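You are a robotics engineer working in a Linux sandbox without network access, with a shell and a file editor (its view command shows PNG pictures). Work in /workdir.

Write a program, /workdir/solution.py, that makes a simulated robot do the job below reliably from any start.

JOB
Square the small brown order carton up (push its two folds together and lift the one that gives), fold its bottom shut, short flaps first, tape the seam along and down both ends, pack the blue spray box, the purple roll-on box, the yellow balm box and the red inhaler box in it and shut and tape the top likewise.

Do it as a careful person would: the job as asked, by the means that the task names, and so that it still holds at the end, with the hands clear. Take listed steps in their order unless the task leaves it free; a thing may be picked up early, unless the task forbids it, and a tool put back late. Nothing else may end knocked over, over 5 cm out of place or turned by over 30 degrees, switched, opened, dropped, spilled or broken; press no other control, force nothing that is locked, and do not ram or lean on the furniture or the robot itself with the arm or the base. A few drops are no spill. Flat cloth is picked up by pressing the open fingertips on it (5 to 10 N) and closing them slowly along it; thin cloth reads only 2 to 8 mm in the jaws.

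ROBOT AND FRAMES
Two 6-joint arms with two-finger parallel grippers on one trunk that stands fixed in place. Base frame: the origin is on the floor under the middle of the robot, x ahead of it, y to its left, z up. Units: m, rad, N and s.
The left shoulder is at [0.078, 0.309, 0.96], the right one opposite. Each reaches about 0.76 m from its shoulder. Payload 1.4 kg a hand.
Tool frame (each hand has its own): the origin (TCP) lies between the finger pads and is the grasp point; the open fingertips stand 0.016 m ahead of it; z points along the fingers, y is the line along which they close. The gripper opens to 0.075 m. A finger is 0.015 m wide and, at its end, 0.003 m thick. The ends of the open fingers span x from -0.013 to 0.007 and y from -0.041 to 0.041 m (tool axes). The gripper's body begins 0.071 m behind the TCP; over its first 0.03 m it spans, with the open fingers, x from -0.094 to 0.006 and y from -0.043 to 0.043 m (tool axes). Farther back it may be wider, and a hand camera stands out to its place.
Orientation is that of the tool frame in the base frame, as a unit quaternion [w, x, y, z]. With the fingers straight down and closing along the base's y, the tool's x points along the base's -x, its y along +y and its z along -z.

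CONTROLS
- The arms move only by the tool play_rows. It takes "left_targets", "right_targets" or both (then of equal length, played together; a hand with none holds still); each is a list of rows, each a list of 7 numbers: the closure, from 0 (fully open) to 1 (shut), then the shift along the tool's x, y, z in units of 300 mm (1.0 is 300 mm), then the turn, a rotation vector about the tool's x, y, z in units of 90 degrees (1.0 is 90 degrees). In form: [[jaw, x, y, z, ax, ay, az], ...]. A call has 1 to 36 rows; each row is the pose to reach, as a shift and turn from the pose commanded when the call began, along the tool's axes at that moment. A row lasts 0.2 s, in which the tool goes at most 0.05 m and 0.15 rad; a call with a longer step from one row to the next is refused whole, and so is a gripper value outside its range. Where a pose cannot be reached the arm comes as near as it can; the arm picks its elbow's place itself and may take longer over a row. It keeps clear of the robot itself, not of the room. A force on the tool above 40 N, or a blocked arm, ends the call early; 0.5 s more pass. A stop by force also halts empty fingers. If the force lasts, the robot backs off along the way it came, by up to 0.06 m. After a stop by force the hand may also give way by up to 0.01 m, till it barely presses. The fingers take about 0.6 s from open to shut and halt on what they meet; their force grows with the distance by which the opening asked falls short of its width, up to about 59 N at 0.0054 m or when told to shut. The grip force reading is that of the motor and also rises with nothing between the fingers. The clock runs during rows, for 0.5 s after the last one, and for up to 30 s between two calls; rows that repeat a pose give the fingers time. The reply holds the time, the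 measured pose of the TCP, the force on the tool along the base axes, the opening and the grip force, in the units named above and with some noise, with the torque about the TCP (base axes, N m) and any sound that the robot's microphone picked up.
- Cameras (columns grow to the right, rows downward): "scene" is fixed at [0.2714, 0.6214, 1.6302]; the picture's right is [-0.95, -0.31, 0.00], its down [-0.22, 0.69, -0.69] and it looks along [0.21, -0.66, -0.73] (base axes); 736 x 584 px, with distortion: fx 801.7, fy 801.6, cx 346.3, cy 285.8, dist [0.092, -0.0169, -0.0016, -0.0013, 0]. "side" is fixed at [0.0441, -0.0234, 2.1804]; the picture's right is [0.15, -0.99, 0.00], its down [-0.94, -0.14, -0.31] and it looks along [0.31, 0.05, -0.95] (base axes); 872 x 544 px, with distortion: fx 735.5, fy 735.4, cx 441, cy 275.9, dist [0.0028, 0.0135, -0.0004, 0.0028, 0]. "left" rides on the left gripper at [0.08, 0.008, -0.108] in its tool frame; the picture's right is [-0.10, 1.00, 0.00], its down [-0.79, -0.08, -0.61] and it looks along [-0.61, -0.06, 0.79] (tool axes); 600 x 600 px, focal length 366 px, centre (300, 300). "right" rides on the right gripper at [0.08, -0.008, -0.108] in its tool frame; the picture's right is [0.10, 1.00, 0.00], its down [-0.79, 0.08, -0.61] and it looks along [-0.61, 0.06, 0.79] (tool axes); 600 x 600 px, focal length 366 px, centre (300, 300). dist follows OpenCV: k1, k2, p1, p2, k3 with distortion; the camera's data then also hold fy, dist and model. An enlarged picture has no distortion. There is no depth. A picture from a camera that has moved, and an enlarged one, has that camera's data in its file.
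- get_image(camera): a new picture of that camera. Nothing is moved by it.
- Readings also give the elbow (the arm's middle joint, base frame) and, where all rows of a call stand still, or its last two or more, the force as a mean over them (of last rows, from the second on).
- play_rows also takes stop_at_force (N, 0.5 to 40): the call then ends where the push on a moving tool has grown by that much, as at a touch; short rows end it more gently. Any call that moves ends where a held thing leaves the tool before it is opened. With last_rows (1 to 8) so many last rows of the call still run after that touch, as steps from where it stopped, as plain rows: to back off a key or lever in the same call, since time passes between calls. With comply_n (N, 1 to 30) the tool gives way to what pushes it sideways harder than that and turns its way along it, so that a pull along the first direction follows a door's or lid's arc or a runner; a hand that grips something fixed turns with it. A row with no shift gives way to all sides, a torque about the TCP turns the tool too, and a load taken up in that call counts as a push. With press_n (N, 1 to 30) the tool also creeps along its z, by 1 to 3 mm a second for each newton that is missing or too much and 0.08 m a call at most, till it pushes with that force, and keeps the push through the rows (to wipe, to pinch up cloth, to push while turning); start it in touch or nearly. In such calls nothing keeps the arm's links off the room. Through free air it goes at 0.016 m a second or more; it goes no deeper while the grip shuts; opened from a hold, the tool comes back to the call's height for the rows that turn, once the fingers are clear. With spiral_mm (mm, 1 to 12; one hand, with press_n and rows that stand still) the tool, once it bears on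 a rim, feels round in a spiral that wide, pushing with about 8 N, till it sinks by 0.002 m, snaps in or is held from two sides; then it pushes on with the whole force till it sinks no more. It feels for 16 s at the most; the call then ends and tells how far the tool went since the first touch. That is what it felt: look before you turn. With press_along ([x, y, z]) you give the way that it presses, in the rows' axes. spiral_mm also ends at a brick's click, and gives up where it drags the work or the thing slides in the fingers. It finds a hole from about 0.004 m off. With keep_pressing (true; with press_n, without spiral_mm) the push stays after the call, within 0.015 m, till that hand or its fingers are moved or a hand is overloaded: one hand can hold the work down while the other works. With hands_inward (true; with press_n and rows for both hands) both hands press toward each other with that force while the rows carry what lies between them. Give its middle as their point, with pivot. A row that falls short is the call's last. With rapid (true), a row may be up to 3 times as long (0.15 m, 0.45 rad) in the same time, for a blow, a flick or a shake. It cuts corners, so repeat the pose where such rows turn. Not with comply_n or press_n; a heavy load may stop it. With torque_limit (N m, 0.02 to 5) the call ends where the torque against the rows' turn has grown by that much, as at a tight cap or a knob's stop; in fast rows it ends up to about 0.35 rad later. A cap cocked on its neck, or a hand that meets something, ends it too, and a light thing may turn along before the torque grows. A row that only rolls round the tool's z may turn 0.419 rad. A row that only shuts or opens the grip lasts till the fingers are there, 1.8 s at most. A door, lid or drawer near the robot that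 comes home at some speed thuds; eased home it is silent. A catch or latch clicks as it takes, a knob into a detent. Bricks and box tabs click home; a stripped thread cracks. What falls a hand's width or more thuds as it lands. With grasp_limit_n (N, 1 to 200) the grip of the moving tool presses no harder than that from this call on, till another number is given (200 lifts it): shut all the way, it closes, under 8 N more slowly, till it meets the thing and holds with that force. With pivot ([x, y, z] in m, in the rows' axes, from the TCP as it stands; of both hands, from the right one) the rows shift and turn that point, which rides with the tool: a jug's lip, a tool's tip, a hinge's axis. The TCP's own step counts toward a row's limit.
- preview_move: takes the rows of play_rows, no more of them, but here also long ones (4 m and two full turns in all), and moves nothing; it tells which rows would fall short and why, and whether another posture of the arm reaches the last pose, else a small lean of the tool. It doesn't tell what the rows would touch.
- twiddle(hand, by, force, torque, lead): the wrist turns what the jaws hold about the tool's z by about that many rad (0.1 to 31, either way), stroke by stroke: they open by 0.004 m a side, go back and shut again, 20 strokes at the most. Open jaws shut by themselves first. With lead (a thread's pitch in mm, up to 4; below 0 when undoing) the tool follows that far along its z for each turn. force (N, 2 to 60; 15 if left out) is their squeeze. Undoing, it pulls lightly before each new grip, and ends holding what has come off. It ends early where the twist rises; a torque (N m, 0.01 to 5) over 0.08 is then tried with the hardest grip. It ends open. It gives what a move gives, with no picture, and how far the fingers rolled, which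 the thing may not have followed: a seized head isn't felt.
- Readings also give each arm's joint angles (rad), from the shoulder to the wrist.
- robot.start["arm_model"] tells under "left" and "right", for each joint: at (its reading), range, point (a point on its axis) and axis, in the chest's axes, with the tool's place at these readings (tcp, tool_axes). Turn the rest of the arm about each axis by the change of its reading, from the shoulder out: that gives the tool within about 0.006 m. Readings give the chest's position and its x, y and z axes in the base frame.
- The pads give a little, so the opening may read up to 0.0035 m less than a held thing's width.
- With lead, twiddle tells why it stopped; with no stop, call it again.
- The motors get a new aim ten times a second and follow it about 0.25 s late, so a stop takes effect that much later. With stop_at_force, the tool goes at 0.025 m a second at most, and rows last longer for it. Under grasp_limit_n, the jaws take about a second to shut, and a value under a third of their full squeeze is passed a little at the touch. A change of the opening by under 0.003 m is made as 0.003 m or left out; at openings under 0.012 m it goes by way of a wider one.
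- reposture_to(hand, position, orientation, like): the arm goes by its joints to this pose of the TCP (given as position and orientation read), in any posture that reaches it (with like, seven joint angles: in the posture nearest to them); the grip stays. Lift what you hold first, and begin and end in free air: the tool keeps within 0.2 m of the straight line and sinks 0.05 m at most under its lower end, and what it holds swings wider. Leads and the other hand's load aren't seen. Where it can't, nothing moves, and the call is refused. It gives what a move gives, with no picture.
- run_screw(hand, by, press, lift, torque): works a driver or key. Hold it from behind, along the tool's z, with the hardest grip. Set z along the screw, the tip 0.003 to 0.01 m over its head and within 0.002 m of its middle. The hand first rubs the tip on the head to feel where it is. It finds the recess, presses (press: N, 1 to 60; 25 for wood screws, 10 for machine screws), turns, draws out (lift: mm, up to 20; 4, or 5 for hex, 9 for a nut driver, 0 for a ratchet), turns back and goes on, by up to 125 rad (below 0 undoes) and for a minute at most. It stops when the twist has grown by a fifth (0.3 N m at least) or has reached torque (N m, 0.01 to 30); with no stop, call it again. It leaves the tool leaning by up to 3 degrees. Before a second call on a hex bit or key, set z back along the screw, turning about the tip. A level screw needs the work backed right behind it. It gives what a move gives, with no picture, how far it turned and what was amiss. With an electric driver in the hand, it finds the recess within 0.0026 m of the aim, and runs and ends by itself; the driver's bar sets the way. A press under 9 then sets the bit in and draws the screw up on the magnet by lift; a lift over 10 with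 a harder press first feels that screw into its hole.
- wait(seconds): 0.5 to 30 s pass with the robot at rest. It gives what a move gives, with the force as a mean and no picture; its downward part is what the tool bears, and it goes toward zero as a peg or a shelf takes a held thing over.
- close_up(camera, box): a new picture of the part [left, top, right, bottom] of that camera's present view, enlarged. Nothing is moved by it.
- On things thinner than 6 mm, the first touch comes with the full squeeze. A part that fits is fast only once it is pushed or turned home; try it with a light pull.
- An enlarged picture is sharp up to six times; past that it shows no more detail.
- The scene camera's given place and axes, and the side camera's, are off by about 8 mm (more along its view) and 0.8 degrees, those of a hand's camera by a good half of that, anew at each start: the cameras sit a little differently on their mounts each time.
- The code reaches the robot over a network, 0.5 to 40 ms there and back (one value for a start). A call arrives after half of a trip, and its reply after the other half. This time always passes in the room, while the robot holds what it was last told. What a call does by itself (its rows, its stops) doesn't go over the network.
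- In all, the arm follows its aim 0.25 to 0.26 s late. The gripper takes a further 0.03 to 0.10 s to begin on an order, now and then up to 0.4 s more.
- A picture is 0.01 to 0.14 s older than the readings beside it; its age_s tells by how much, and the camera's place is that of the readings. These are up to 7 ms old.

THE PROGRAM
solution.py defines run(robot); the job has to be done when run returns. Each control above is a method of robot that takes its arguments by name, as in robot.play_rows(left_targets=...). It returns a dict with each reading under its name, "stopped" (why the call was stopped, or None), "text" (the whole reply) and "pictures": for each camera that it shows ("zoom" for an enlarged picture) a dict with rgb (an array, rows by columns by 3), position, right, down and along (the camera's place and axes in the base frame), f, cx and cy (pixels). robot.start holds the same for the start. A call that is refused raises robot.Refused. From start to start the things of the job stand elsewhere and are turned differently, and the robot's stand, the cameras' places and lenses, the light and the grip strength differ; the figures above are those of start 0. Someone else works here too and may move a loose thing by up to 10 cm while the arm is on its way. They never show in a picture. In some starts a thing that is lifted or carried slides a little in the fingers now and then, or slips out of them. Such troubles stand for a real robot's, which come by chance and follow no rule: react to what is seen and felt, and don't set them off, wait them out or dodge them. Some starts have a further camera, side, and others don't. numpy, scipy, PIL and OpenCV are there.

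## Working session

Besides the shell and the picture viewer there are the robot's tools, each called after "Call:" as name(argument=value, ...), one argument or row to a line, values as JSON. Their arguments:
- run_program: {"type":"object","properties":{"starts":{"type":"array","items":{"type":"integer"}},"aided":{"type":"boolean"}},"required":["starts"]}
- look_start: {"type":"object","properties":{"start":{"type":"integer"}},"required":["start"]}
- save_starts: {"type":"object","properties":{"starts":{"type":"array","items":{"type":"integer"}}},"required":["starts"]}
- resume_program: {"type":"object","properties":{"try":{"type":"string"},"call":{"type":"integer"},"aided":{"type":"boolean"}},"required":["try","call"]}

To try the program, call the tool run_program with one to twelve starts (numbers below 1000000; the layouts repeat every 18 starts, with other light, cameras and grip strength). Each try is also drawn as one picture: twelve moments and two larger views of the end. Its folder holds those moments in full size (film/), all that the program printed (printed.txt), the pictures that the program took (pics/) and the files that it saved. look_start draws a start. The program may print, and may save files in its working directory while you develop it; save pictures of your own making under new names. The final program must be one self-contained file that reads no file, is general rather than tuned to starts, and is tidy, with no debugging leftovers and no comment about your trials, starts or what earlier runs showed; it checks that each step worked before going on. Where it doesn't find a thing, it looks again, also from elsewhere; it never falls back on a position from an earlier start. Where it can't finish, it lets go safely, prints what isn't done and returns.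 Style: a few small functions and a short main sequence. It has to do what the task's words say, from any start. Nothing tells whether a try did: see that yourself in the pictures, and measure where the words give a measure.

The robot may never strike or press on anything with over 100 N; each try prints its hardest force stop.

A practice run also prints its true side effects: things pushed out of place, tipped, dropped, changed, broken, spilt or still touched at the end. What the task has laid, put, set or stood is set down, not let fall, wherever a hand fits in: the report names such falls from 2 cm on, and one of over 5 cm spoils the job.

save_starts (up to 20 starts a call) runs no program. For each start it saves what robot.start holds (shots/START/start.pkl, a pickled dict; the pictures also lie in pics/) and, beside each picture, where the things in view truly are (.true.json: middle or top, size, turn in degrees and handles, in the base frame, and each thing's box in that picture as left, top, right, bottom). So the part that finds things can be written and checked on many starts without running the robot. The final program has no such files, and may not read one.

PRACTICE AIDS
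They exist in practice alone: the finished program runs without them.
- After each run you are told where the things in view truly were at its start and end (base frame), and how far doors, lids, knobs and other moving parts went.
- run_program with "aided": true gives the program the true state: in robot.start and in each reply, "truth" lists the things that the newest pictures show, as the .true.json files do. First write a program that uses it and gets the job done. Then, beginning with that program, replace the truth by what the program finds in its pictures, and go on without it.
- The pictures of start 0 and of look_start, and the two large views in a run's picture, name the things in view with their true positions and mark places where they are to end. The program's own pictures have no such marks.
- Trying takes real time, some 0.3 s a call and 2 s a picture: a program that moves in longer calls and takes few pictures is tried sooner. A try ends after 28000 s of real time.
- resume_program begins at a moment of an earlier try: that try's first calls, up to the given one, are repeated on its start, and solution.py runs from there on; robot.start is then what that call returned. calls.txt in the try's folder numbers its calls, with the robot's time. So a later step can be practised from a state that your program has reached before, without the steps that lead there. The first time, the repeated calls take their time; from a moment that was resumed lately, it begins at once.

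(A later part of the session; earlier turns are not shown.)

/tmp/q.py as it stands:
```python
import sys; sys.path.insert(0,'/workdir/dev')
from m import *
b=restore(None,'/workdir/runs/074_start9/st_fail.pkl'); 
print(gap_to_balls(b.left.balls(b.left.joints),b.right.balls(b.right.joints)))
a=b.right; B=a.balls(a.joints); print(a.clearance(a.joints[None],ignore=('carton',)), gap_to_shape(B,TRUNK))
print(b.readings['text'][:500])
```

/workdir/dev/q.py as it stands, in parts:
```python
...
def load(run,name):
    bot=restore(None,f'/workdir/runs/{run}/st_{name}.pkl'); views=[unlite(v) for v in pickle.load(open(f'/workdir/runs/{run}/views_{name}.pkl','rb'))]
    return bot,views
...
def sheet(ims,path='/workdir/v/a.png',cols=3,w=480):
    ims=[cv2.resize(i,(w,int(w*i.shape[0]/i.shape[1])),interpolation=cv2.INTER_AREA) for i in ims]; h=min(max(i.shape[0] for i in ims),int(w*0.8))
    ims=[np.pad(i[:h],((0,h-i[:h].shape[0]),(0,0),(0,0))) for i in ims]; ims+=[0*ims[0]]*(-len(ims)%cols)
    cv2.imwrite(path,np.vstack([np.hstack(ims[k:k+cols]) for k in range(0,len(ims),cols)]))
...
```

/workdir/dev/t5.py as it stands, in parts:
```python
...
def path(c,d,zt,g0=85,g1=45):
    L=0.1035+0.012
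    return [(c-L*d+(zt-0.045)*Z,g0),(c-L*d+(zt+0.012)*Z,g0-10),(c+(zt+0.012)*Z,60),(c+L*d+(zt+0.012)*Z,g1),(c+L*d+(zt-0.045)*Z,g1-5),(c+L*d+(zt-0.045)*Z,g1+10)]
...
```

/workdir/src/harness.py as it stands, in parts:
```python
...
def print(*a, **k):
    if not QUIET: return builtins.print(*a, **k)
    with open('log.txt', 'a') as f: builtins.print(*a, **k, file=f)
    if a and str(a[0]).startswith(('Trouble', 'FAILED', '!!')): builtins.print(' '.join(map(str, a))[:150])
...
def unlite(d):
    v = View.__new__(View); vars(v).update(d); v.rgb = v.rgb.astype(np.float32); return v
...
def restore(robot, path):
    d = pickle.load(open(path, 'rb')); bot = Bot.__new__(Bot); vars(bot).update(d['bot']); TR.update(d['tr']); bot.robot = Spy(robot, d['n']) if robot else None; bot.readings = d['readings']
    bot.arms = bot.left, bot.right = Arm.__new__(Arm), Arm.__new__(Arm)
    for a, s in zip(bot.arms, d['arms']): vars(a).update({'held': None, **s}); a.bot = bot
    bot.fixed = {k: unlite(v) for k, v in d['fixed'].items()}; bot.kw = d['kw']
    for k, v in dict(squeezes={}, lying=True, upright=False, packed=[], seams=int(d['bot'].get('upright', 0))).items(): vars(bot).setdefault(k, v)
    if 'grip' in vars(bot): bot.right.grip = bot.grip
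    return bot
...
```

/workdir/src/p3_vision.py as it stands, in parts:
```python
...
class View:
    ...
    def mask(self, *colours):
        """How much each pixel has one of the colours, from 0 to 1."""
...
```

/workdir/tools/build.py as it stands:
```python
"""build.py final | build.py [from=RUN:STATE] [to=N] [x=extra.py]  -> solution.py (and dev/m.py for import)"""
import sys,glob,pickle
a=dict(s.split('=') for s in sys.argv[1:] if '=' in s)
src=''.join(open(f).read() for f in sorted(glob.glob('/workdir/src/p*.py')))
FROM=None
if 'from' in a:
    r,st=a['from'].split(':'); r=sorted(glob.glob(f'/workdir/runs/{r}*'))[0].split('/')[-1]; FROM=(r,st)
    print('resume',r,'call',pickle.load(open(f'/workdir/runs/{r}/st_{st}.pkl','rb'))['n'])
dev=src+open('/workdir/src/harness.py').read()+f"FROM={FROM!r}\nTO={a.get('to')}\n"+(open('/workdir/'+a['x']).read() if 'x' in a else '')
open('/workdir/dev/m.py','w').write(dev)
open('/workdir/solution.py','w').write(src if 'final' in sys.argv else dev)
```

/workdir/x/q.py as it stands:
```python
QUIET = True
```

```bash
cd /workdir; python3 tools/build.py; sed -n 1,80p src/p5_boxes.py; sed -n 98,119p src/p5_boxes.py; cat runs/120_start3/log.txt | head -12; cat runs/120_start10/log.txt | head -8
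```

```text
# ---------------------------------------------------------------------------- sliding, clamping, carrying

TABLE_FRICTION = 0.27
TURN_RATE = {'carton': 200, 'box': 330}    # degrees that a flat thing follows for each metre that it slides


def table_spot(bot, x, y, heading):
    return spot_of(bot.table @ pose([x, y, 0], turn(Z, heading)))


def in_table(bot, spot):
    return spot_of(inverse(bot.table) @ on_table(spot))


def near_spot(a, b, distance, angle):
    return np.linalg.norm(a[:2] - b[:2]) < distance and abs(wrap(a[2] - b[2], 180)) < angle


def footing(bot, spots, size, ignore):
    """For a rectangle at each spot, the gap to other things and how far its middle is on the table."""
    spots = np.asarray(spots)
    u, v = (np.linspace(-side / 2, side / 2, int(side / 0.02) + 2) for side in size[:2])
    rim = np.array([(a, b, 0.005, 1) for a in u for b in v if a in u[[0, -1]] or b in v[[0, len(v) // 2, -1]]])
    frames = hinge(2, np.radians(spots[..., 2]), spots * [1, 1, 0] + TABLE * Z)
    gap = gap_to_shape(rim @ frames.swapaxes(-1, -2) * [1, 1, 1, 0], others_than(bot, *ignore))
    middle = at(inverse(bot.table), frames[..., :3, 3])[..., :2] - [bot.table_size[0] / 2, 0]
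    return gap, (bot.table_size / 2 - np.abs(middle)).min(-1)


def stroke(start, goal, via=None):
    """Spots along a way on the table, turning evenly with the distance."""
    corners = np.array([start[:2]] + ([] if via is None else [via]) + [goal[:2]])
    along = np.r_[0, np.cumsum(np.linalg.norm(np.diff(corners, axis=0), axis=1) + 1e-6)]
    return np.c_[corners, start[2] + wrap(goal[2] - start[2], 180) * along / along[-1]], along[-1]


def can_slide(bot, name, size, spots):
    """Whether the way keeps off other things and on the table, or gets no worse than it begins."""
    fine = np.concatenate([np.linspace(a, b, 7) for a, b in zip(spots, spots[1:])])
    gap, inside = footing(bot, fine, size, (name,))
    return gap.min() > min(gap[0] - 0.002, 0.006) and inside.min() > min(inside[0] - 0.002, 0.045)


def free_ways(bot, name, size, goal):
    """Ways to slide a thing to goal, with a detour where it has to turn much; the best come first."""
    start = bot.places[name]
    needed = abs(wrap(goal[2] - start[2], 180)) / TURN_RATE['carton' if name == 'carton' else 'box']
    vias = [(start + goal)[:2] / 2 + r * way(a)[:2] for r in (0.03, 0.05, 0.07, 0.1) for a in range(0, 360, 30)]
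    ways = sorted((stroke(start, goal, via) for via in [None] + vias), key=lambda w: max(w[1], 3 * needed - 2 * w[1]))
    return (spots for spots, _ in ways[:40 if name == 'carton' else 12] if can_slide(bot, name, size, spots))


def slide_grip(arm, name, size, spots):
    """The best way to press open fingertips on a flat thing all along spots, in its top's frame."""
    if name == 'carton':
        points, swings = [np.array([x, y, 0]) for x in (0, -0.07, 0.07) for y in (0, -0.04)], range(0, 360, 30)
    else:
        points, swings = [0 * X, 0.02 * X, -0.02 * X], [a + b for a in (0, 180) for b in (0, 20, -20, 40, -40, 55, -55)]
    choices = list(itertools.product(points, swings, (0, 12, -12, 24, -24, 36, -36, -48)))
    grips = np.array([tip_at(point, facing(swing, 90 - lean)) for point, swing, lean in choices])
    tops = np.array([on_table(spot, size[2]) for spot in spots])
    scores = arm.rate(tops @ grips[:, None], ignore=(name, 'table'), opening=0.07,
                      touch=joined([arm.bot.obstacles['table'], block_on_table(spots[0], size)]))
    best = (scores - [0.02 * np.linalg.norm(point) + 5e-5 * abs(lean) for point, _, lean in choices]).argmax()
    return grips[best] if scores[best] > 0.006 else None


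def slide(arm, name, size, spots, grip, force=11):
    """Drags a flat thing through spots with the fingertips, which are above the first."""
    poses = [on_table(spot, size[2]) @ grip for spot in spots]
    arm.move(shifted(poses[0], 0.008 * Z))
    arm.settle()
    arm.press(-force * Z, poses[0], step=0.004)
    for a, b, T in zip(spots, spots[1:], poses[1:]):
        arm.press(-force * Z + TABLE_FRICTION * force * unit(np.r_[(b - a)[:2], 1e-9]))
        arm.move(T, step=0.012, angle=4)
    arm.press(0 * Z)
    arm.move(arm.raised(poses[-1], 0.03), arm.raised(poses[-1], 0.09))
    del arm.bot.obstacles[name]



def slide_carton(bot, goal, distance, angle):
    """Brings the flat carton near a spot, stroke by stroke."""
    arm = bot.right
    for _ in range(8):
        start = bot.places['carton']
        if near_spot(start, goal, distance, angle):
            return
        grips = ((spots, slide_grip(arm, 'carton', FLAT_CARTON, spots))
                 for spots in free_ways(bot, 'carton', FLAT_CARTON, goal))
        spots, grip = next((found for found in grips if found[1] is not None), (None, None))
        check(grip is not None, 'there is no way to slide the carton')
        hover(arm, on_table(start, FLAT_CARTON[2]) @ grip, 0.07, 0.15)
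        track_flat_carton(bot, arm)
        if near_spot(bot.places['carton'], start, 0.01, 3):
            hover(arm, on_table(start, FLAT_CARTON[2]) @ grip, 0.07, 0.06)
            slide(arm, 'carton', FLAT_CARTON, spots, grip)
            put_flat_carton(bot, spots[-1])
            arm.move(arm.raised(arm.goal, 0.08))
            track_flat_carton(bot, arm)
    check(near_spot(bot.places['carton'], goal, 2 * distance, 2 * angle), 'the carton does not follow the hand')
  carton err [-3.299 -1.318  0.33 ]
  fixed ['scene', 'side'] offs [ 0.1  0.6 -0.1 -1.5  0.4  0.3] [-0.2  0.3  0.1  2.4 -1.1 -5. ]
== 1 get its bearings: call 40 t=80 real 64 cpu 8
  table [-0.132 -0.262  0.5  ] [0.877 1.131]
  blue[-6 1 0]   purple[-5 1 -1]   yellow[-5 1 0]   red[-4 0 0]   leaflet[-511 -702 5]   gun[-2 -1 1] 
== 2 find the things: call 58 t=126 real 79 cpu 20
!! call 58 shift_carton_aside:1347 slide_carton:1331
Trouble: there is no way to slide the carton
  76 found carton [   0.368   -0.22  -107.682] lying fold 2 [0. 0. 0. 0.] T [0.395, -0.147, 0.742] yaw -108.0 tilt 0 
  78 gun at [ 0.447 -0.522 10.571] err [-2. -1.  1.] (0.78, 91, 0.5, 0.5, 0.2) (0.78, 91, 0.5, 0.5, 0.2)
!! call 94 shift_carton_aside:1347 slide_carton:1331
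Trouble: there is no way to slide the carton
  carton err [4.083 0.03  0.108]
  fixed ['scene', 'side'] offs [ 0.4  0.1  0.3 -2.5  2.1  3.5] [0.2 0.1 0.2 0.8 0.9 2.4]
== 1 get its bearings: call 41 t=81 real 63 cpu 8
  table [-0.013 -0.252  0.   ] [0.865 1.17 ]
  blue[2 1 0]   purple[3 -0 0]   yellow[3 -0 0]   red[4 -0 0]   leaflet[-509 -439 -3]   gun[5 1 0] 
== 2 find the things: call 59 t=128 real 79 cpu 20
!! call 59 shift_carton_aside:1347 slide_carton:1331
Trouble: there is no way to slide the carton
```

```bash
cd /workdir; sed -n 1,12p src/p3_vision.py | cut -c1-170; sed -n 213,254p src/p4_things.py; grep -n "tints" src/p4_things.py; sed -n 215,247p src/p3_vision.py; cat > /tmp/a.py <<'E'
import sys; sys.path.insert(0,'/workdir/dev')
from q import *
ims=[]
for r in ('120_start3','120_start10'):
    bot=restore(None,f'/workdir/runs/{r}/st_2.pkl'); views=[unlite(v) for v in pickle.load(open(f'/workdir/runs/{r}/views_survey.pkl','rb'))]
    print(bot.tints)
    for v in [views[k] for k in (0,1,3,6)]:
        im=v.rgb[...,::-1].clip(0,255).astype(np.uint8).copy(); im[v.mask('green')>0.5]//=np.array([1,3,1],np.uint8); ims.append(im)
sheet(ims,cols=4,w=380)
E
python3 /tmp/a.py
```

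```text
# ---------------------------------------------------------------------------- seeing

# hue, half width of hue, least and most saturation, least brightness
COLOURS = {'brown': (32, 11, 0.24, 0.68, 0.12), 'orange': (31, 10, 0.53, 2, 0.2),
           'green': (140, 45, 0.13, 0.5, 0.1), 'white': (0, 200, -1, 0.17, 0.55),
           'blue': (217, 18, 0.3, 2, 0.15), 'purple': (272, 22, 0.25, 2, 0.12),
           'yellow': (53, 9, 0.42, 2, 0.2), 'red': (3, 13, 0.42, 2, 0.15), 'dark': (0, 200, -1, 0.2, -1)}


def ramp(value, low, high):
    return np.clip((value - low) / (high - low), 0, 1)

        for q in many_viewpoints(arm, middle, 8):
            arm.travel(arm.tool(q), OPEN)
            view = bot.look(arm)
            own += [view] if sight(bot, view, shape, 0.025 if len(own) > 1 else 0.07) else []
        check(len(own) > 4, 'the %s camera saw too little of the carton' % arm.name)
        equations.append(fingertip_equations(bot, arm, own))
        views += own
        rest(arm)
    put_flat_carton(bot, settle_calibration(bot, spot, views, equations))
    for view in {view.camera: view for view in views}.values():
        balance_colours(bot, view, bot.places['carton'])


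def rectangle_round(cells):
    """The rectangle round points along whose sides most of them lie: its spot and size, short side first."""
    def flush(heading):
        local = cells @ turn(Z, heading)[:2, :2]
        return (np.minimum(local - local.min(0), local.max(0) - local) < 0.012).sum() * (np.diff(np.ptp(local, axis=0))[0] > 0)

    heading = max(np.arange(-90, 90, 0.5), key=flush)
    R = turn(Z, heading)[:2, :2]
    return np.r_[R @ ((cells @ R).min(0) + (cells @ R).max(0)) / 2, heading], np.ptp(cells @ R, axis=0)


def find_table(bot, views):
    """The table's frame has its origin in the middle of the front edge and x pointing inward."""
    grid = Map()
    green = cv2.morphologyEx(np.uint8(grid.colour(views, ('green',), [0]) > 0.45), cv2.MORPH_OPEN, np.ones((5, 5)))
    _, labels, stats, _ = cv2.connectedComponentsWithStats(green)
    cells = grid.points[(stats[labels, cv2.CC_STAT_AREA] > 200) & (green > 0)][:, :2]
    check(len(cells) > 2000, 'the table is not in sight')
    middle, size = rectangle_round(cells)
    centre, heading, size = on_table(middle), middle[2], size + grid.CELL
    bot.table, bot.table_size = centre @ pose(-size[0] / 2 * X), size
    bot.obstacles['table'] = blocks((centre @ pose(-0.1 * Z), (size[0] + 0.01, 2.5, 0.2)))
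    inside = (np.abs(at(inverse(centre), grid.points)[..., :2]) < size / 2).all(-1)
    card = grid.colour(views, ('white',), [0]) - 3 * grid.colour(views, ('green',), [0])
    _, spot = grid.search(card * inside, LEAFLET, [heading])
    bot.places['leaflet'] = Fit(bot, leaflet_shape, spot, [0.02, 0.02, 3], views, ('white',), 0.03).x
    bot.obstacles['leaflet'] = joined([leaflet_shape(bot.places['leaflet']),
                                       block_on_table(bot.places['leaflet'], LEAFLET[:2] + (0.02,))])
    bot.obstacles['wall'] = blocks((bot.table @ pose((size[0] + 0.1) * X), (0.2, 2.5, 2)))
144:        bot.tints[view.camera] = np.clip(bot.tints.get(view.camera, 1) * tint / tint.mean(), 0.85, 1.15)
    def colour(self, views, colours, heights):
        """The mean of a mask over all views and heights that see each cell; 0 where none does."""
        total = seen = 0
        for view, height in itertools.product(views, heights):
            points = self.points + (TABLE + height) * Z
            shown = view.shows(points[::2, ::2]).repeat(2, 0).repeat(2, 1)[:len(points), :points.shape[1]]
            total = total + shown * view.sample(view.mask(*colours), view.project(points))
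            seen = seen + shown
        return total / (seen + 0.3)

    def cover(self, values, size, heading):
        """The mean of values over a rectangle, for each place of its middle."""
        count = int(np.hypot(*size[:2]) / 2 / self.CELL) + 1
        cells = (np.indices((2 * count + 1,) * 2).transpose(1, 2, 0) - count) * self.CELL
        beyond = np.abs(cells @ turn(Z, heading)[:2, :2]) - np.array(size[:2]) / 2
        kernel = ramp(beyond.max(-1), self.CELL / 2, -self.CELL / 2)
        return cv2.filter2D(values.astype(np.float32), -1, kernel / kernel.sum(), borderType=cv2.BORDER_CONSTANT)

    def search(self, values, size, headings=range(-90, 90, 6)):
        """The rectangle that covers the highest values: their mean and its x, y and heading."""
        scores = np.array([self.cover(values, size, heading) for heading in headings])
        k, i, j = np.unravel_index(scores.argmax(), scores.shape)
        return scores[k, i, j], np.r_[self.points[i, j, :2], headings[k]]


def locate(views, colours, size, grid=None, headings=range(-90, 90, 6)):
    """Roughly where a block of this colour and size stands on the table."""
    grid = grid or Map()
    heights = size[2] * (np.array([0.2, 0.5, 0.9]) if size[2] > 0.02 else np.ones(1))
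    values = grid.colour(views, colours, heights) - grid.colour(views, ('green',), heights)
    return grid.search(values, size, headings)


{'scene': array([1.05 , 1.003, 0.947]), 'side': array([1.   , 1.013, 0.987]), 'left': array([1.036, 1.012, 0.951]), 'right': array([1.005, 1.019, 0.976])}
{'scene': array([1.035, 0.993, 0.972]), 'side': array([1.037, 0.992, 0.971]), 'left': array([1.046, 0.988, 0.966]), 'right': array([1.037, 0.987, 0.976])}
```

View /workdir/v/a.png

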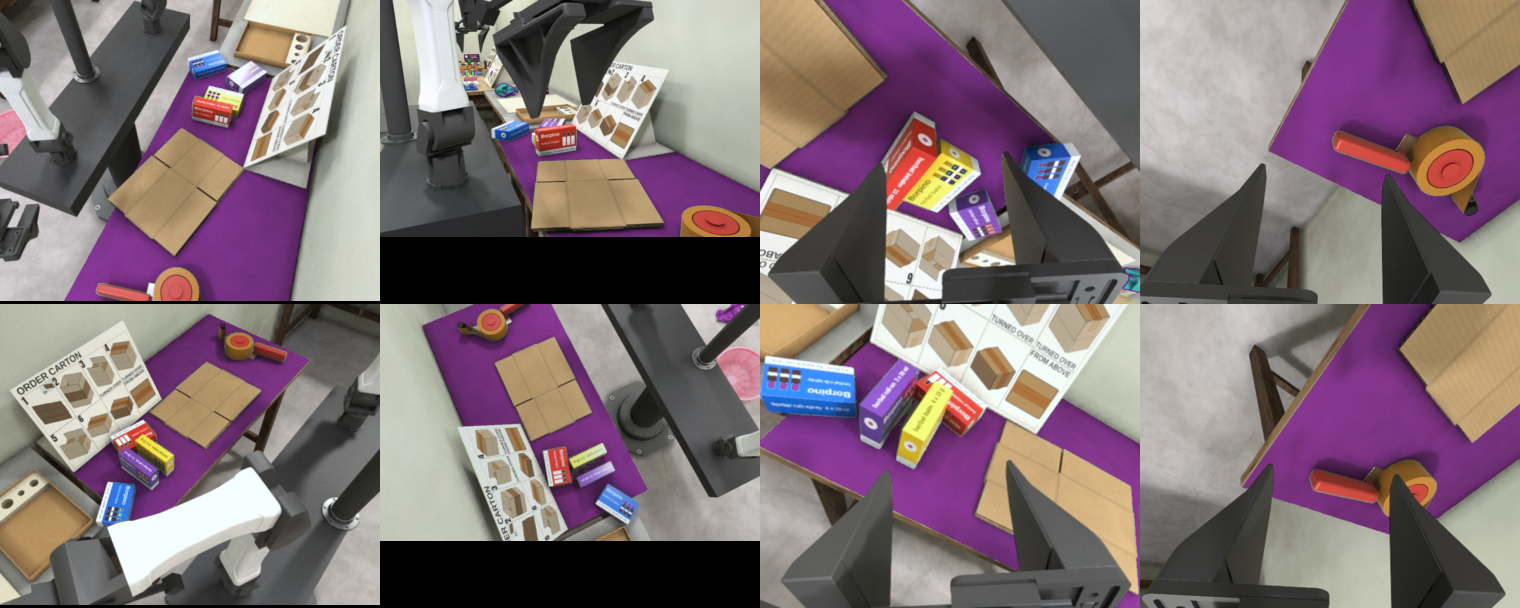

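```bash
cd /workdir && wc -l src/*.py && grep -n "def find_table" -A 48 src/p4*.py
```

```text
   215 src/harness.py
   149 src/p1_geometry.py
   442 src/p2_arm.py
   247 src/p3_vision.py
   383 src/p4_things.py
   418 src/p5_boxes.py
   172 src/p6_square.py
   346 src/p7_close.py
   234 src/p8_tape.py
   142 src/p8b_pack.py
    73 src/p9_main.py
  2821 total
237:def find_table(bot, views):
238-    """The table's frame has its origin in the middle of the front edge and x pointing inward."""
239-    grid = Map()
240-    green = cv2.morphologyEx(np.uint8(grid.colour(views, ('green',), [0]) > 0.45), cv2.MORPH_OPEN, np.ones((5, 5)))
241-    _, labels, stats, _ = cv2.connectedComponentsWithStats(green)
242-    cells = grid.points[(stats[labels, cv2.CC_STAT_AREA] > 200) & (green > 0)][:, :2]
243-    check(len(cells) > 2000, 'the table is not in sight')
244-    middle, size = rectangle_round(cells)
245-    centre, heading, size = on_table(middle), middle[2], size + grid.CELL
246-    bot.table, bot.table_size = centre @ pose(-size[0] / 2 * X), size
247-    bot.obstacles['table'] = blocks((centre @ pose(-0.1 * Z), (size[0] + 0.01, 2.5, 0.2)))
248-    inside = (np.abs(at(inverse(centre), grid.points)[..., :2]) < size / 2).all(-1)
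249-    card = grid.colour(views, ('white',), [0]) - 3 * grid.colour(views, ('green',), [0])
250-    _, spot = grid.search(card * inside, LEAFLET, [heading])
251-    bot.places['leaflet'] = Fit(bot, leaflet_shape, spot, [0.02, 0.02, 3], views, ('white',), 0.03).x
252-    bot.obstacles['leaflet'] = joined([leaflet_shape(bot.places['leaflet']),
253-                                       block_on_table(bot.places['leaflet'], LEAFLET[:2] + (0.02,))])
254-    bot.obstacles['wall'] = blocks((bot.table @ pose((size[0] + 0.1) * X), (0.2, 2.5, 2)))
255-
256-
257-def others_than(bot, *names):
258-    return joined([shape for name, shape in bot.obstacles.items() if name not in names + ('table', 'wall', 'unknown')])
259-
260-
261-@contextlib.contextmanager
262-def supposing(bot, **shapes):
263-    known, bot.obstacles = bot.obstacles, bot.obstacles | shapes
264-    try:
265-        yield
266-    finally:
267-        bot.obstacles = known
268-
269-
270-def gun_candidates(views, near):
271-    """Rough spots of the tape gun: the orange roll's place, and the red handle's way from there."""
272-    grid = Map() if near is None else Map(near[:2], (0.3, 0.3))
273-    roll = grid.cover(grid.colour(views, ('orange', 'red'), [0.01, 0.03, 0.05]), (0.09, 0.09), 0)
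274-    roll = np.minimum(roll, 3 * grid.cover(grid.colour(views, ('orange',), [0.01, 0.03, 0.05]), (0.09, 0.09), 0))
275-    middle = grid.points.reshape(-1, 3)[roll.argmax()]
276-    spots = [np.r_[(middle - turn(Z, heading) @ ROLL)[:2], heading] for heading in range(-180, 180, 4)]
277-    handle = HANDLE + np.linspace(-0.06, 0.06, 13)[:, None] * X
278-    red = np.array([[np.prod(view.share(at(on_table(spot, GUN_LEVEL), handle), 'red')) for view in views] for spot in spots])
279-    best = red.sum(1).argmax()
280-    return [spots[best]] * bool(roll.max() > 0.35 and red[best].max() > 4) + [near] * (near is not None)
281-
282-
283-def find_gun(bot, views, near=None):
284-    fits = [Fit(bot, lambda s: gun_shape(on_table(s, GUN_LEVEL)), spot, [0.02, 0.02, 10], views, ('orange', 'red'), 0.015)
285-            for spot in gun_candidates(views, near)]
```

```bash
cd /workdir && cat dev/q.py && cat tools/ed.py && ls runs | tail -12 && ls runs/120_start3 runs/120_start7 runs/120_start9 runs/120_start11
```

```text
import sys,pickle; sys.path.insert(0,'/workdir/dev')
from m import *
import m
def load(run,name):
    bot=restore(None,f'/workdir/runs/{run}/st_{name}.pkl'); views=[unlite(v) for v in pickle.load(open(f'/workdir/runs/{run}/views_{name}.pkl','rb'))]
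    return bot,views
def draw(fit,others=None):
    ims=[]
    shape=fit.model(fit.x)
    for k,(v,place) in enumerate(zip(fit.views,fit.places)):
        im=v.rgb[...,::-1].clip(0,255).astype(np.uint8).copy()
        for p in outline(shape,v,place,others)[2]: cv2.circle(im,(int(round(p[0])),int(round(p[1]))),2,(0,0,255),-1)
        b,l,px,o=fit.edges[k]; ok=np.abs(fit.misses(k,shape,place))<1
        for p in v.project(on_blocks(shape,b,l),place)[ok]: cv2.circle(im,(int(round(p[0])),int(round(p[1]))),2,(0,255,0),-1)
        ims.append(im)
    return ims
def sheet(ims,path='/workdir/v/a.png',cols=3,w=480):
    ims=[cv2.resize(i,(w,int(w*i.shape[0]/i.shape[1])),interpolation=cv2.INTER_AREA) for i in ims]; h=min(max(i.shape[0] for i in ims),int(w*0.8))
    ims=[np.pad(i[:h],((0,h-i[:h].shape[0]),(0,0),(0,0))) for i in ims]; ims+=[0*ims[0]]*(-len(ims)%cols)
    cv2.imwrite(path,np.vstack([np.hstack(ims[k:k+cols]) for k in range(0,len(ims),cols)]))
m.QUIET=False; import builtins; print=builtins.print
def sub(path,a,b):
    s=open(path).read(); assert s.count(a)==1,(path,a,s.count(a)); open(path,'w').write(s.replace(a,b))
def between(path,a,b,new):
    s=open(path).read(); assert s.count(a)==1,(path,a,s.count(a)); i=s.index(a); j=s.index(b,i) if b else len(s); open(path,'w').write(s[:i]+new+s[j:])
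import glob
def _p(k): return sorted(glob.glob(f"/workdir/src/p{k}*.py"))[0]
p1,p2,p3,p4,p5,p6,p7,p8,p9=[_p(k) for k in range(1,10)]; H='/workdir/src/harness.py'
pp='/workdir/src/p8b_pack.py'
119_start10
119_start11
119_start3
119_start7
119_start8
119_start9
120_start10
120_start11
120_start3
120_start7
120_start8
120_start9
runs/120_start11:
calls.txt
film
film.png
log.txt
my_tape0_left.jpg
my_tape0_right.jpg
my_tape1_left.jpg
my_tape1_right.jpg
pics
printed.txt
solution.py
st_1.pkl
st_10.pkl
st_11.pkl
st_2.pkl
st_3.pkl
st_4.pkl
st_5.pkl
st_6.pkl
st_7.pkl
st_8.pkl
st_9.pkl
st_c1005.pkl
st_c1035.pkl
st_c1060.pkl
st_c1092.pkl
st_c1165.pkl
st_c123.pkl
st_c1240.pkl
st_c1251.pkl
st_c146.pkl
st_c165.pkl
st_c171.pkl
st_c194.pkl
st_c219.pkl
st_c244.pkl
st_c269.pkl
st_c294.pkl
st_c319.pkl
st_c626.pkl
st_c665.pkl
st_c730.pkl
st_c801.pkl
st_c812.pkl
st_c892.pkl
st_c923.pkl
st_c948.pkl
st_c98.pkl
st_c980.pkl
st_q785.pkl
views_c665.pkl
views_cal.pkl
views_q785.pkl
views_survey.pkl

runs/120_start3:
calls.txt
film
film.png
log.txt
pics
printed.txt
solution.py
st_1.pkl
st_2.pkl
st_c130.pkl
st_c58.pkl
st_c94.pkl
st_fail.pkl
views_c130.pkl
views_c58.pkl
views_c94.pkl
views_cal.pkl
views_fail.pkl
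views_survey.pkl

runs/120_start7:
calls.txt
film
film.png
log.txt
my_tape0_left.jpg
my_tape0_right.jpg
my_tape1_left.jpg
my_tape1_right.jpg
pics
printed.txt
solution.py
st_1.pkl
st_10.pkl
st_11.pkl
st_2.pkl
st_3.pkl
st_4.pkl
st_5.pkl
st_6.pkl
st_7.pkl
st_8.pkl
st_9.pkl
st_c105.pkl
st_c1094.pkl
st_c1150.pkl
st_c1223.pkl
st_c1234.pkl
st_c124.pkl
st_c149.pkl
st_c174.pkl
st_c195.pkl
st_c220.pkl
st_c245.pkl
st_c270.pkl
st_c295.pkl
st_c320.pkl
st_c495.pkl
st_c562.pkl
st_c637.pkl
st_c715.pkl
st_c726.pkl
st_c806.pkl
st_c838.pkl
st_c861.pkl
st_c892.pkl
st_c917.pkl
st_c946.pkl
st_c968.pkl
st_c999.pkl
st_q1207.pkl
st_q696.pkl
views_c1094.pkl
views_c562.pkl
views_cal.pkl
views_q1207.pkl
views_q696.pkl
views_survey.pkl

runs/120_start9:
calls.txt
film
film.png
log.txt
my_tape0_left.jpg
my_tape0_right.jpg
my_tape1_left.jpg
my_tape1_right.jpg
pics
printed.txt
solution.py
st_1.pkl
st_10.pkl
st_11.pkl
st_2.pkl
st_3.pkl
st_4.pkl
st_5.pkl
st_6.pkl
st_7.pkl
st_8.pkl
st_9.pkl
st_c1033.pkl
st_c104.pkl
st_c1129.pkl
st_c1140.pkl
st_c129.pkl
st_c154.pkl
st_c175.pkl
st_c200.pkl
st_c221.pkl
st_c242.pkl
st_c265.pkl
st_c290.pkl
st_c504.pkl
st_c573.pkl
st_c584.pkl
st_c671.pkl
st_c701.pkl
st_c724.pkl
st_c756.pkl
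st_c781.pkl
st_c813.pkl
st_c838.pkl
st_c868.pkl
st_c942.pkl
st_c965.pkl
views_c965.pkl
views_cal.pkl
views_survey.pkl
```

```bash
cd /workdir && sed -n 1,236p src/p4_things.py
```

```text
# ---------------------------------------------------------------------------- the things

LONG, WIDE, CARD, FLAP, SLOT = 0.2, 0.15, 0.0035, 0.076, 0.003
LONG_WALL, SHORT_WALL = 0.106, 0.098
FLAT_CARTON = (LONG + WIDE, LONG_WALL + 2 * FLAP, 0.009)
CARD_COLOUR = np.array([1.23, 1.03, 0.74])
CARD_AND_TAPE = ('brown', 'orange')
BOX = np.array([0.128, 0.035, 0.082])
BOXES = ('blue', 'purple', 'yellow', 'red')
LEAFLET, LEAFLET_LEAN = (0.193, 0.42, 0.267), 30
ROLL, ROLLER = np.array([0.037, 0.0085, 0]), np.array([0.1415, -0.0505, 0])
HANDLE = np.array([-0.0885, -0.017, -0.002])
GUN_LEVEL = 0.029
FINGERTIPS = np.array([[0.0067, -0.039, 0.0127], [0.0067, 0.039, 0.0127]])


def on_table(spot, height=0):
    """The pose for x, y and heading."""
    return pose([spot[0], spot[1], TABLE + height], turn(Z, spot[2]))


def spot_of(T):
    return np.r_[T[:2, 3], heading_of(T[:3, 0])]


def carton_shape(T, fold=90, upper=(0, 0, 0, 0), lower=(0, 0, 0, 0)):
    """Walls and flaps round T's z axis, in the order -y, +x, +y, -x; the long walls lie along x."""
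    sides, parts = (LONG * X, WIDE * way(fold)), []
    for k, sign in enumerate((1, 1, -1, -1)):
        width, height = (WIDE, SHORT_WALL) if k % 2 else (LONG, LONG_WALL)
        along = sign * sides[k % 2] / width
        out = np.array([along[1], -along[0], 0])
        middle = sides[1 - k % 2] * (sign if k % 2 else -sign) / 2 + out * CARD / 2
        parts.append((pose(middle, np.column_stack([along, Z, out])), (width, height, CARD)))
        for end, angle in ((1, np.radians(upper[k])), (-1, np.radians(lower[k]))):
            free, face = end * Z * np.cos(angle) - out * np.sin(angle), end * out * np.cos(angle) + Z * np.sin(angle)
            parts.append((pose(middle + (end * Z * height + free * FLAP) / 2, np.column_stack([along, free, face])),
                          (width - 2 * SLOT, FLAP, CARD)))
    return moved(blocks(*parts), T)


def lying_pose(spot, fold):
    """The carton on a long wall, with the end that is to be uppermost to the right of the heading."""
    return on_table(spot, CARD + WIDE * way(fold)[1] / 2) @ pose(0, turn(X, 90))


def lying_carton(spot, fold=2, shut=False):
    return carton_shape(lying_pose(spot, fold), fold, lower=[90 * shut] * 4)


def box_size(flat):
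    return BOX[[0, 2, 1]] if flat else BOX


def box_shape(spot, flat):
    return block_on_table(spot, box_size(flat))


def leaflet_shape(spot):
    depth, width, height = LEAFLET
    slope = turn(Y, LEAFLET_LEAN - 90)
    length = height / slope[2, 0]
    return blocks((on_table(spot) @ pose(-depth / 2 * X, slope) @ pose(length / 2 * X), (length, width, 0.002)))


def block_on_table(spot, size):
    return blocks((on_table(spot, size[2] / 2), size))


def gun_shape(T):
    """The tape roll and the handle."""
    roll = [(pose(ROLL, turn(Z, angle)), (0.1075, 0.0142, 0.05)) for angle in range(0, 180, 15)]
    return moved(blocks(*roll, (pose(HANDLE), (0.13, 0.021, 0.033))), T)


def gun_bulk(T):
    return moved(blocks((pose(ROLL), (0.11, 0.11, 0.058)), (pose(HANDLE), (0.13, 0.025, 0.036)),
                        (pose([0.12, -0.035, 0]), (0.07, 0.06, 0.058))), T)


# ---------------------------------------------------------------------------- getting bearings

def rest_pose(arm):
    return pose([0.18, -0.55 * arm.side, 1.05], facing(-65 * arm.side, 72))


def rest(*arms):
    for arm in arms:
        arm.travel(rest_pose(arm))


def viewpoints(arm, target, distances=(0.25, 0.4), slopes=(35, 85), headings=(0, 360), margin=0.04):
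    """Free postures from which the hand's camera sees target above the fingers."""
    random, count = np.random.default_rng(int(arm.bot.readings['t'])), 8000
    angles = random.uniform([headings[0], 90 + slopes[0], 0], [headings[1], 90 + slopes[1], 360], (count, 3))
    cameras = np.tile(np.eye(4), (count, 1, 1))
    cameras[:, :3, :3] = Rotation.from_euler('ZYZ', angles, degrees=True).as_matrix()
    cameras[:, :3, 3] = target - cameras[:, :3, 2] * random.uniform(*distances, (count, 1))
    off_centre = hinge(0, random.uniform(-0.35, -0.15, count), 0) @ hinge(1, random.uniform(-0.2, 0.2, count), 0)
    q, room = arm.solve(cameras @ off_centre @ inverse(arm.mount))
    q = q[room > 0.1][:400]
    return q[arm.clearance(q) > margin] if len(q) else q


def many_viewpoints(arm, target, count):
    """Varied postures to see target from, as near and steep as the arm's reach allows."""
    for farthest, flattest in ((0.42, 35), (0.52, 28), (0.62, 22)):
        postures = viewpoints(arm, target, (0.27, farthest), (flattest, 85))
        if len(postures) > 100:
            break
    check(len(postures) > count, 'the %s arm has no place to look from' % arm.name)
    return varied(postures, arm.aim, count)


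def look_at(arm, target, unlike=None, **limits):
    """Takes a picture of target from the nearest good posture, on another side than unlike."""
    postures = viewpoints(arm, target, **limits)
    check(len(postures), 'the %s arm has no place to look from' % arm.name)
    cost = np.linalg.norm((postures - arm.aim) * [2, 2, 2, 1, 1, 0.7], axis=1)
    if unlike is not None:
        eyes = (arm.tool(postures) @ arm.mount)[:, :3, 3]
        cost -= 15 * np.linalg.norm(eyes - unlike.place[:3, 3], axis=1).clip(0, 0.2)
    arm.travel(arm.tool(postures[cost.argmin()]))
    return arm.bot.look(arm)


def varied(postures, start, count):
    """Some postures that differ much from each other, in an order that is quick to go through."""
    chosen, tour = [postures[np.abs(postures - start).max(1).argmin()]], [start]
    while len(chosen) < count:
        nearest = np.linalg.norm((postures[:, None] - chosen) * [2, 1.5, 1.5, 1, 1, 0.7], axis=2).min(1)
        chosen.append(postures[nearest.argmax()])
    while chosen:
        tour.append(chosen.pop(np.abs(np.array(chosen) - tour[-1]).max(1).argmin()))
    return tour[1:]


def balance_colours(bot, view, spot):
    """Learns a camera's colour cast from the card."""
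    patch = np.random.default_rng(0).uniform(-0.1, 0.1, (200, 3)) * [1, 1, 0]
    points = at(on_table(spot, 0.009), patch)
    if view.shows(points).sum() > 20:
        tint = np.median(view.sample(view.rgb, view.project(points[view.shows(points)])), axis=0) / CARD_COLOUR
        bot.tints[view.camera] = np.clip(bot.tints.get(view.camera, 1) * tint / tint.mean(), 0.85, 1.15)


def fingertip_pixels(arm, views):
    """Where the open fingers end in a hand's pictures: they are what stays dark in all of them."""
    brightest, pixels = np.max([view.rgb.max(-1) for view in views], 0), []
    for column, row in views[0].project(FINGERTIPS, arm.lens).round().astype(int) - 50:
        window = brightest[row:row + 100, column:column + 100]
        light = np.median(window[:20])
        dark = cv2.morphologyEx(ramp(window, 0.7 * light, 0.55 * light), cv2.MORPH_OPEN, np.ones((3, 3)))
        widths = dark.sum(1)
        top = np.argmax(widths > 3)
        check(top > 0, 'the fingertips are not clearly seen')
        pixels.append((column + np.average(np.arange(100), weights=dark[top:top + 4].sum(0)),
                       row + top - (widths[top] - 3) / (widths[top] - widths[top - 1])))
    return np.array(pixels)


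def fingertip_equations(bot, arm, views):
    """What the fingertips in a hand's pictures tell of the errors, linearised."""
    def pixels(errors):
        return views[0].project(FINGERTIPS, arm.fixtures(errors[18 * bot.arms.index(arm):][:18])[1]).ravel() / 1.5

    rates = np.column_stack([pixels(bot.errors + step) - pixels(bot.errors) for step in 1e-5 * np.eye(48)]) / 1e-5
    return rates, fingertip_pixels(arm, views).ravel() / 1.5 - pixels(bot.errors) + rates @ bot.errors


def find_flat_carton(bot, views):
    score, spot = locate(views, ('brown',), FLAT_CARTON)
    check(score > 0.4, 'the flat carton is not in sight')
    spot[2] = wrap(spot[2] + 90, 180) - 90
    return Fit(bot, lying_carton, spot, [0.02, 0.02, 5], views, ('brown',), 0.03).x


def put_flat_carton(bot, spot):
    bot.places['carton'], bot.obstacles['carton'] = spot, block_on_table(spot, FLAT_CARTON)


def sight(bot, view, shape, reach):
    """Whether a view shows the shape well; the calibration learns from it if so."""
    fit = Fit(bot, lambda _: shape, [], [], [view], ('brown',), reach)
    if fit.quality > 0.5 and fit.support > 60:
        fit.teach()
        return True


def settle_calibration(bot, spot, views, equations):
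    """Weighs all views of the carton and the fingertips together; gives the carton's spot."""
    rates, seen = (np.concatenate(part) for part in zip(*equations))
    covariance = np.linalg.inv(rates.T @ rates + np.diag(ERROR_SPREAD ** -2))
    bot.root = np.linalg.cholesky(covariance)
    pull = np.linalg.solve(bot.root, covariance @ rates.T @ seen - bot.errors)
    fit = Fit(bot, lying_carton, spot, [0.03, 0.03, 5], views, ('brown',), 0.008, pull=pull)
    check(np.mean(np.array(fit.hits) < 0.4 * np.array(fit.totals)) < 0.2, 'the views of the carton do not agree')
    fit.teach()
    return fit.x


def calibrate(bot):
    """Looks at the flat carton from many postures to learn the errors of arms and cameras."""
    bot.obstacles = {'unknown': blocks((pose([0.5, 0, TABLE]), (1, 2, 0.2)), (pose([0.8, 0, 1]), (0.45, 2, 0.6)))}
    bot.errors, bot.root = 0 * bot.errors, np.diag(ERROR_SPREAD)
    bot.learn(0 * bot.errors, np.eye(len(bot.errors)))
    rest(*bot.arms)
    spot = find_flat_carton(bot, bot.look_fixed())
    middle, shape, equations = np.r_[spot[:2], TABLE], lying_carton(spot), []
    views = [view for view in bot.look_fixed(middle, 0.25) if sight(bot, view, shape, 0.035)]
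    for arm in bot.arms:
        own = []
        for q in many_viewpoints(arm, middle, 8):
            arm.travel(arm.tool(q), OPEN)
            view = bot.look(arm)
            own += [view] if sight(bot, view, shape, 0.025 if len(own) > 1 else 0.07) else []
        check(len(own) > 4, 'the %s camera saw too little of the carton' % arm.name)
        equations.append(fingertip_equations(bot, arm, own))
        views += own
        rest(arm)
    put_flat_carton(bot, settle_calibration(bot, spot, views, equations))
    for view in {view.camera: view for view in views}.values():
        balance_colours(bot, view, bot.places['carton'])


def rectangle_round(cells):
    """The rectangle round points along whose sides most of them lie: its spot and size, short side first."""
    def flush(heading):
        local = cells @ turn(Z, heading)[:2, :2]
        return (np.minimum(local - local.min(0), local.max(0) - local) < 0.012).sum() * (np.diff(np.ptp(local, axis=0))[0] > 0)

    heading = max(np.arange(-90, 90, 0.5), key=flush)
    R = turn(Z, heading)[:2, :2]
    return np.r_[R @ ((cells @ R).min(0) + (cells @ R).max(0)) / 2, heading], np.ptp(cells @ R, axis=0)
```

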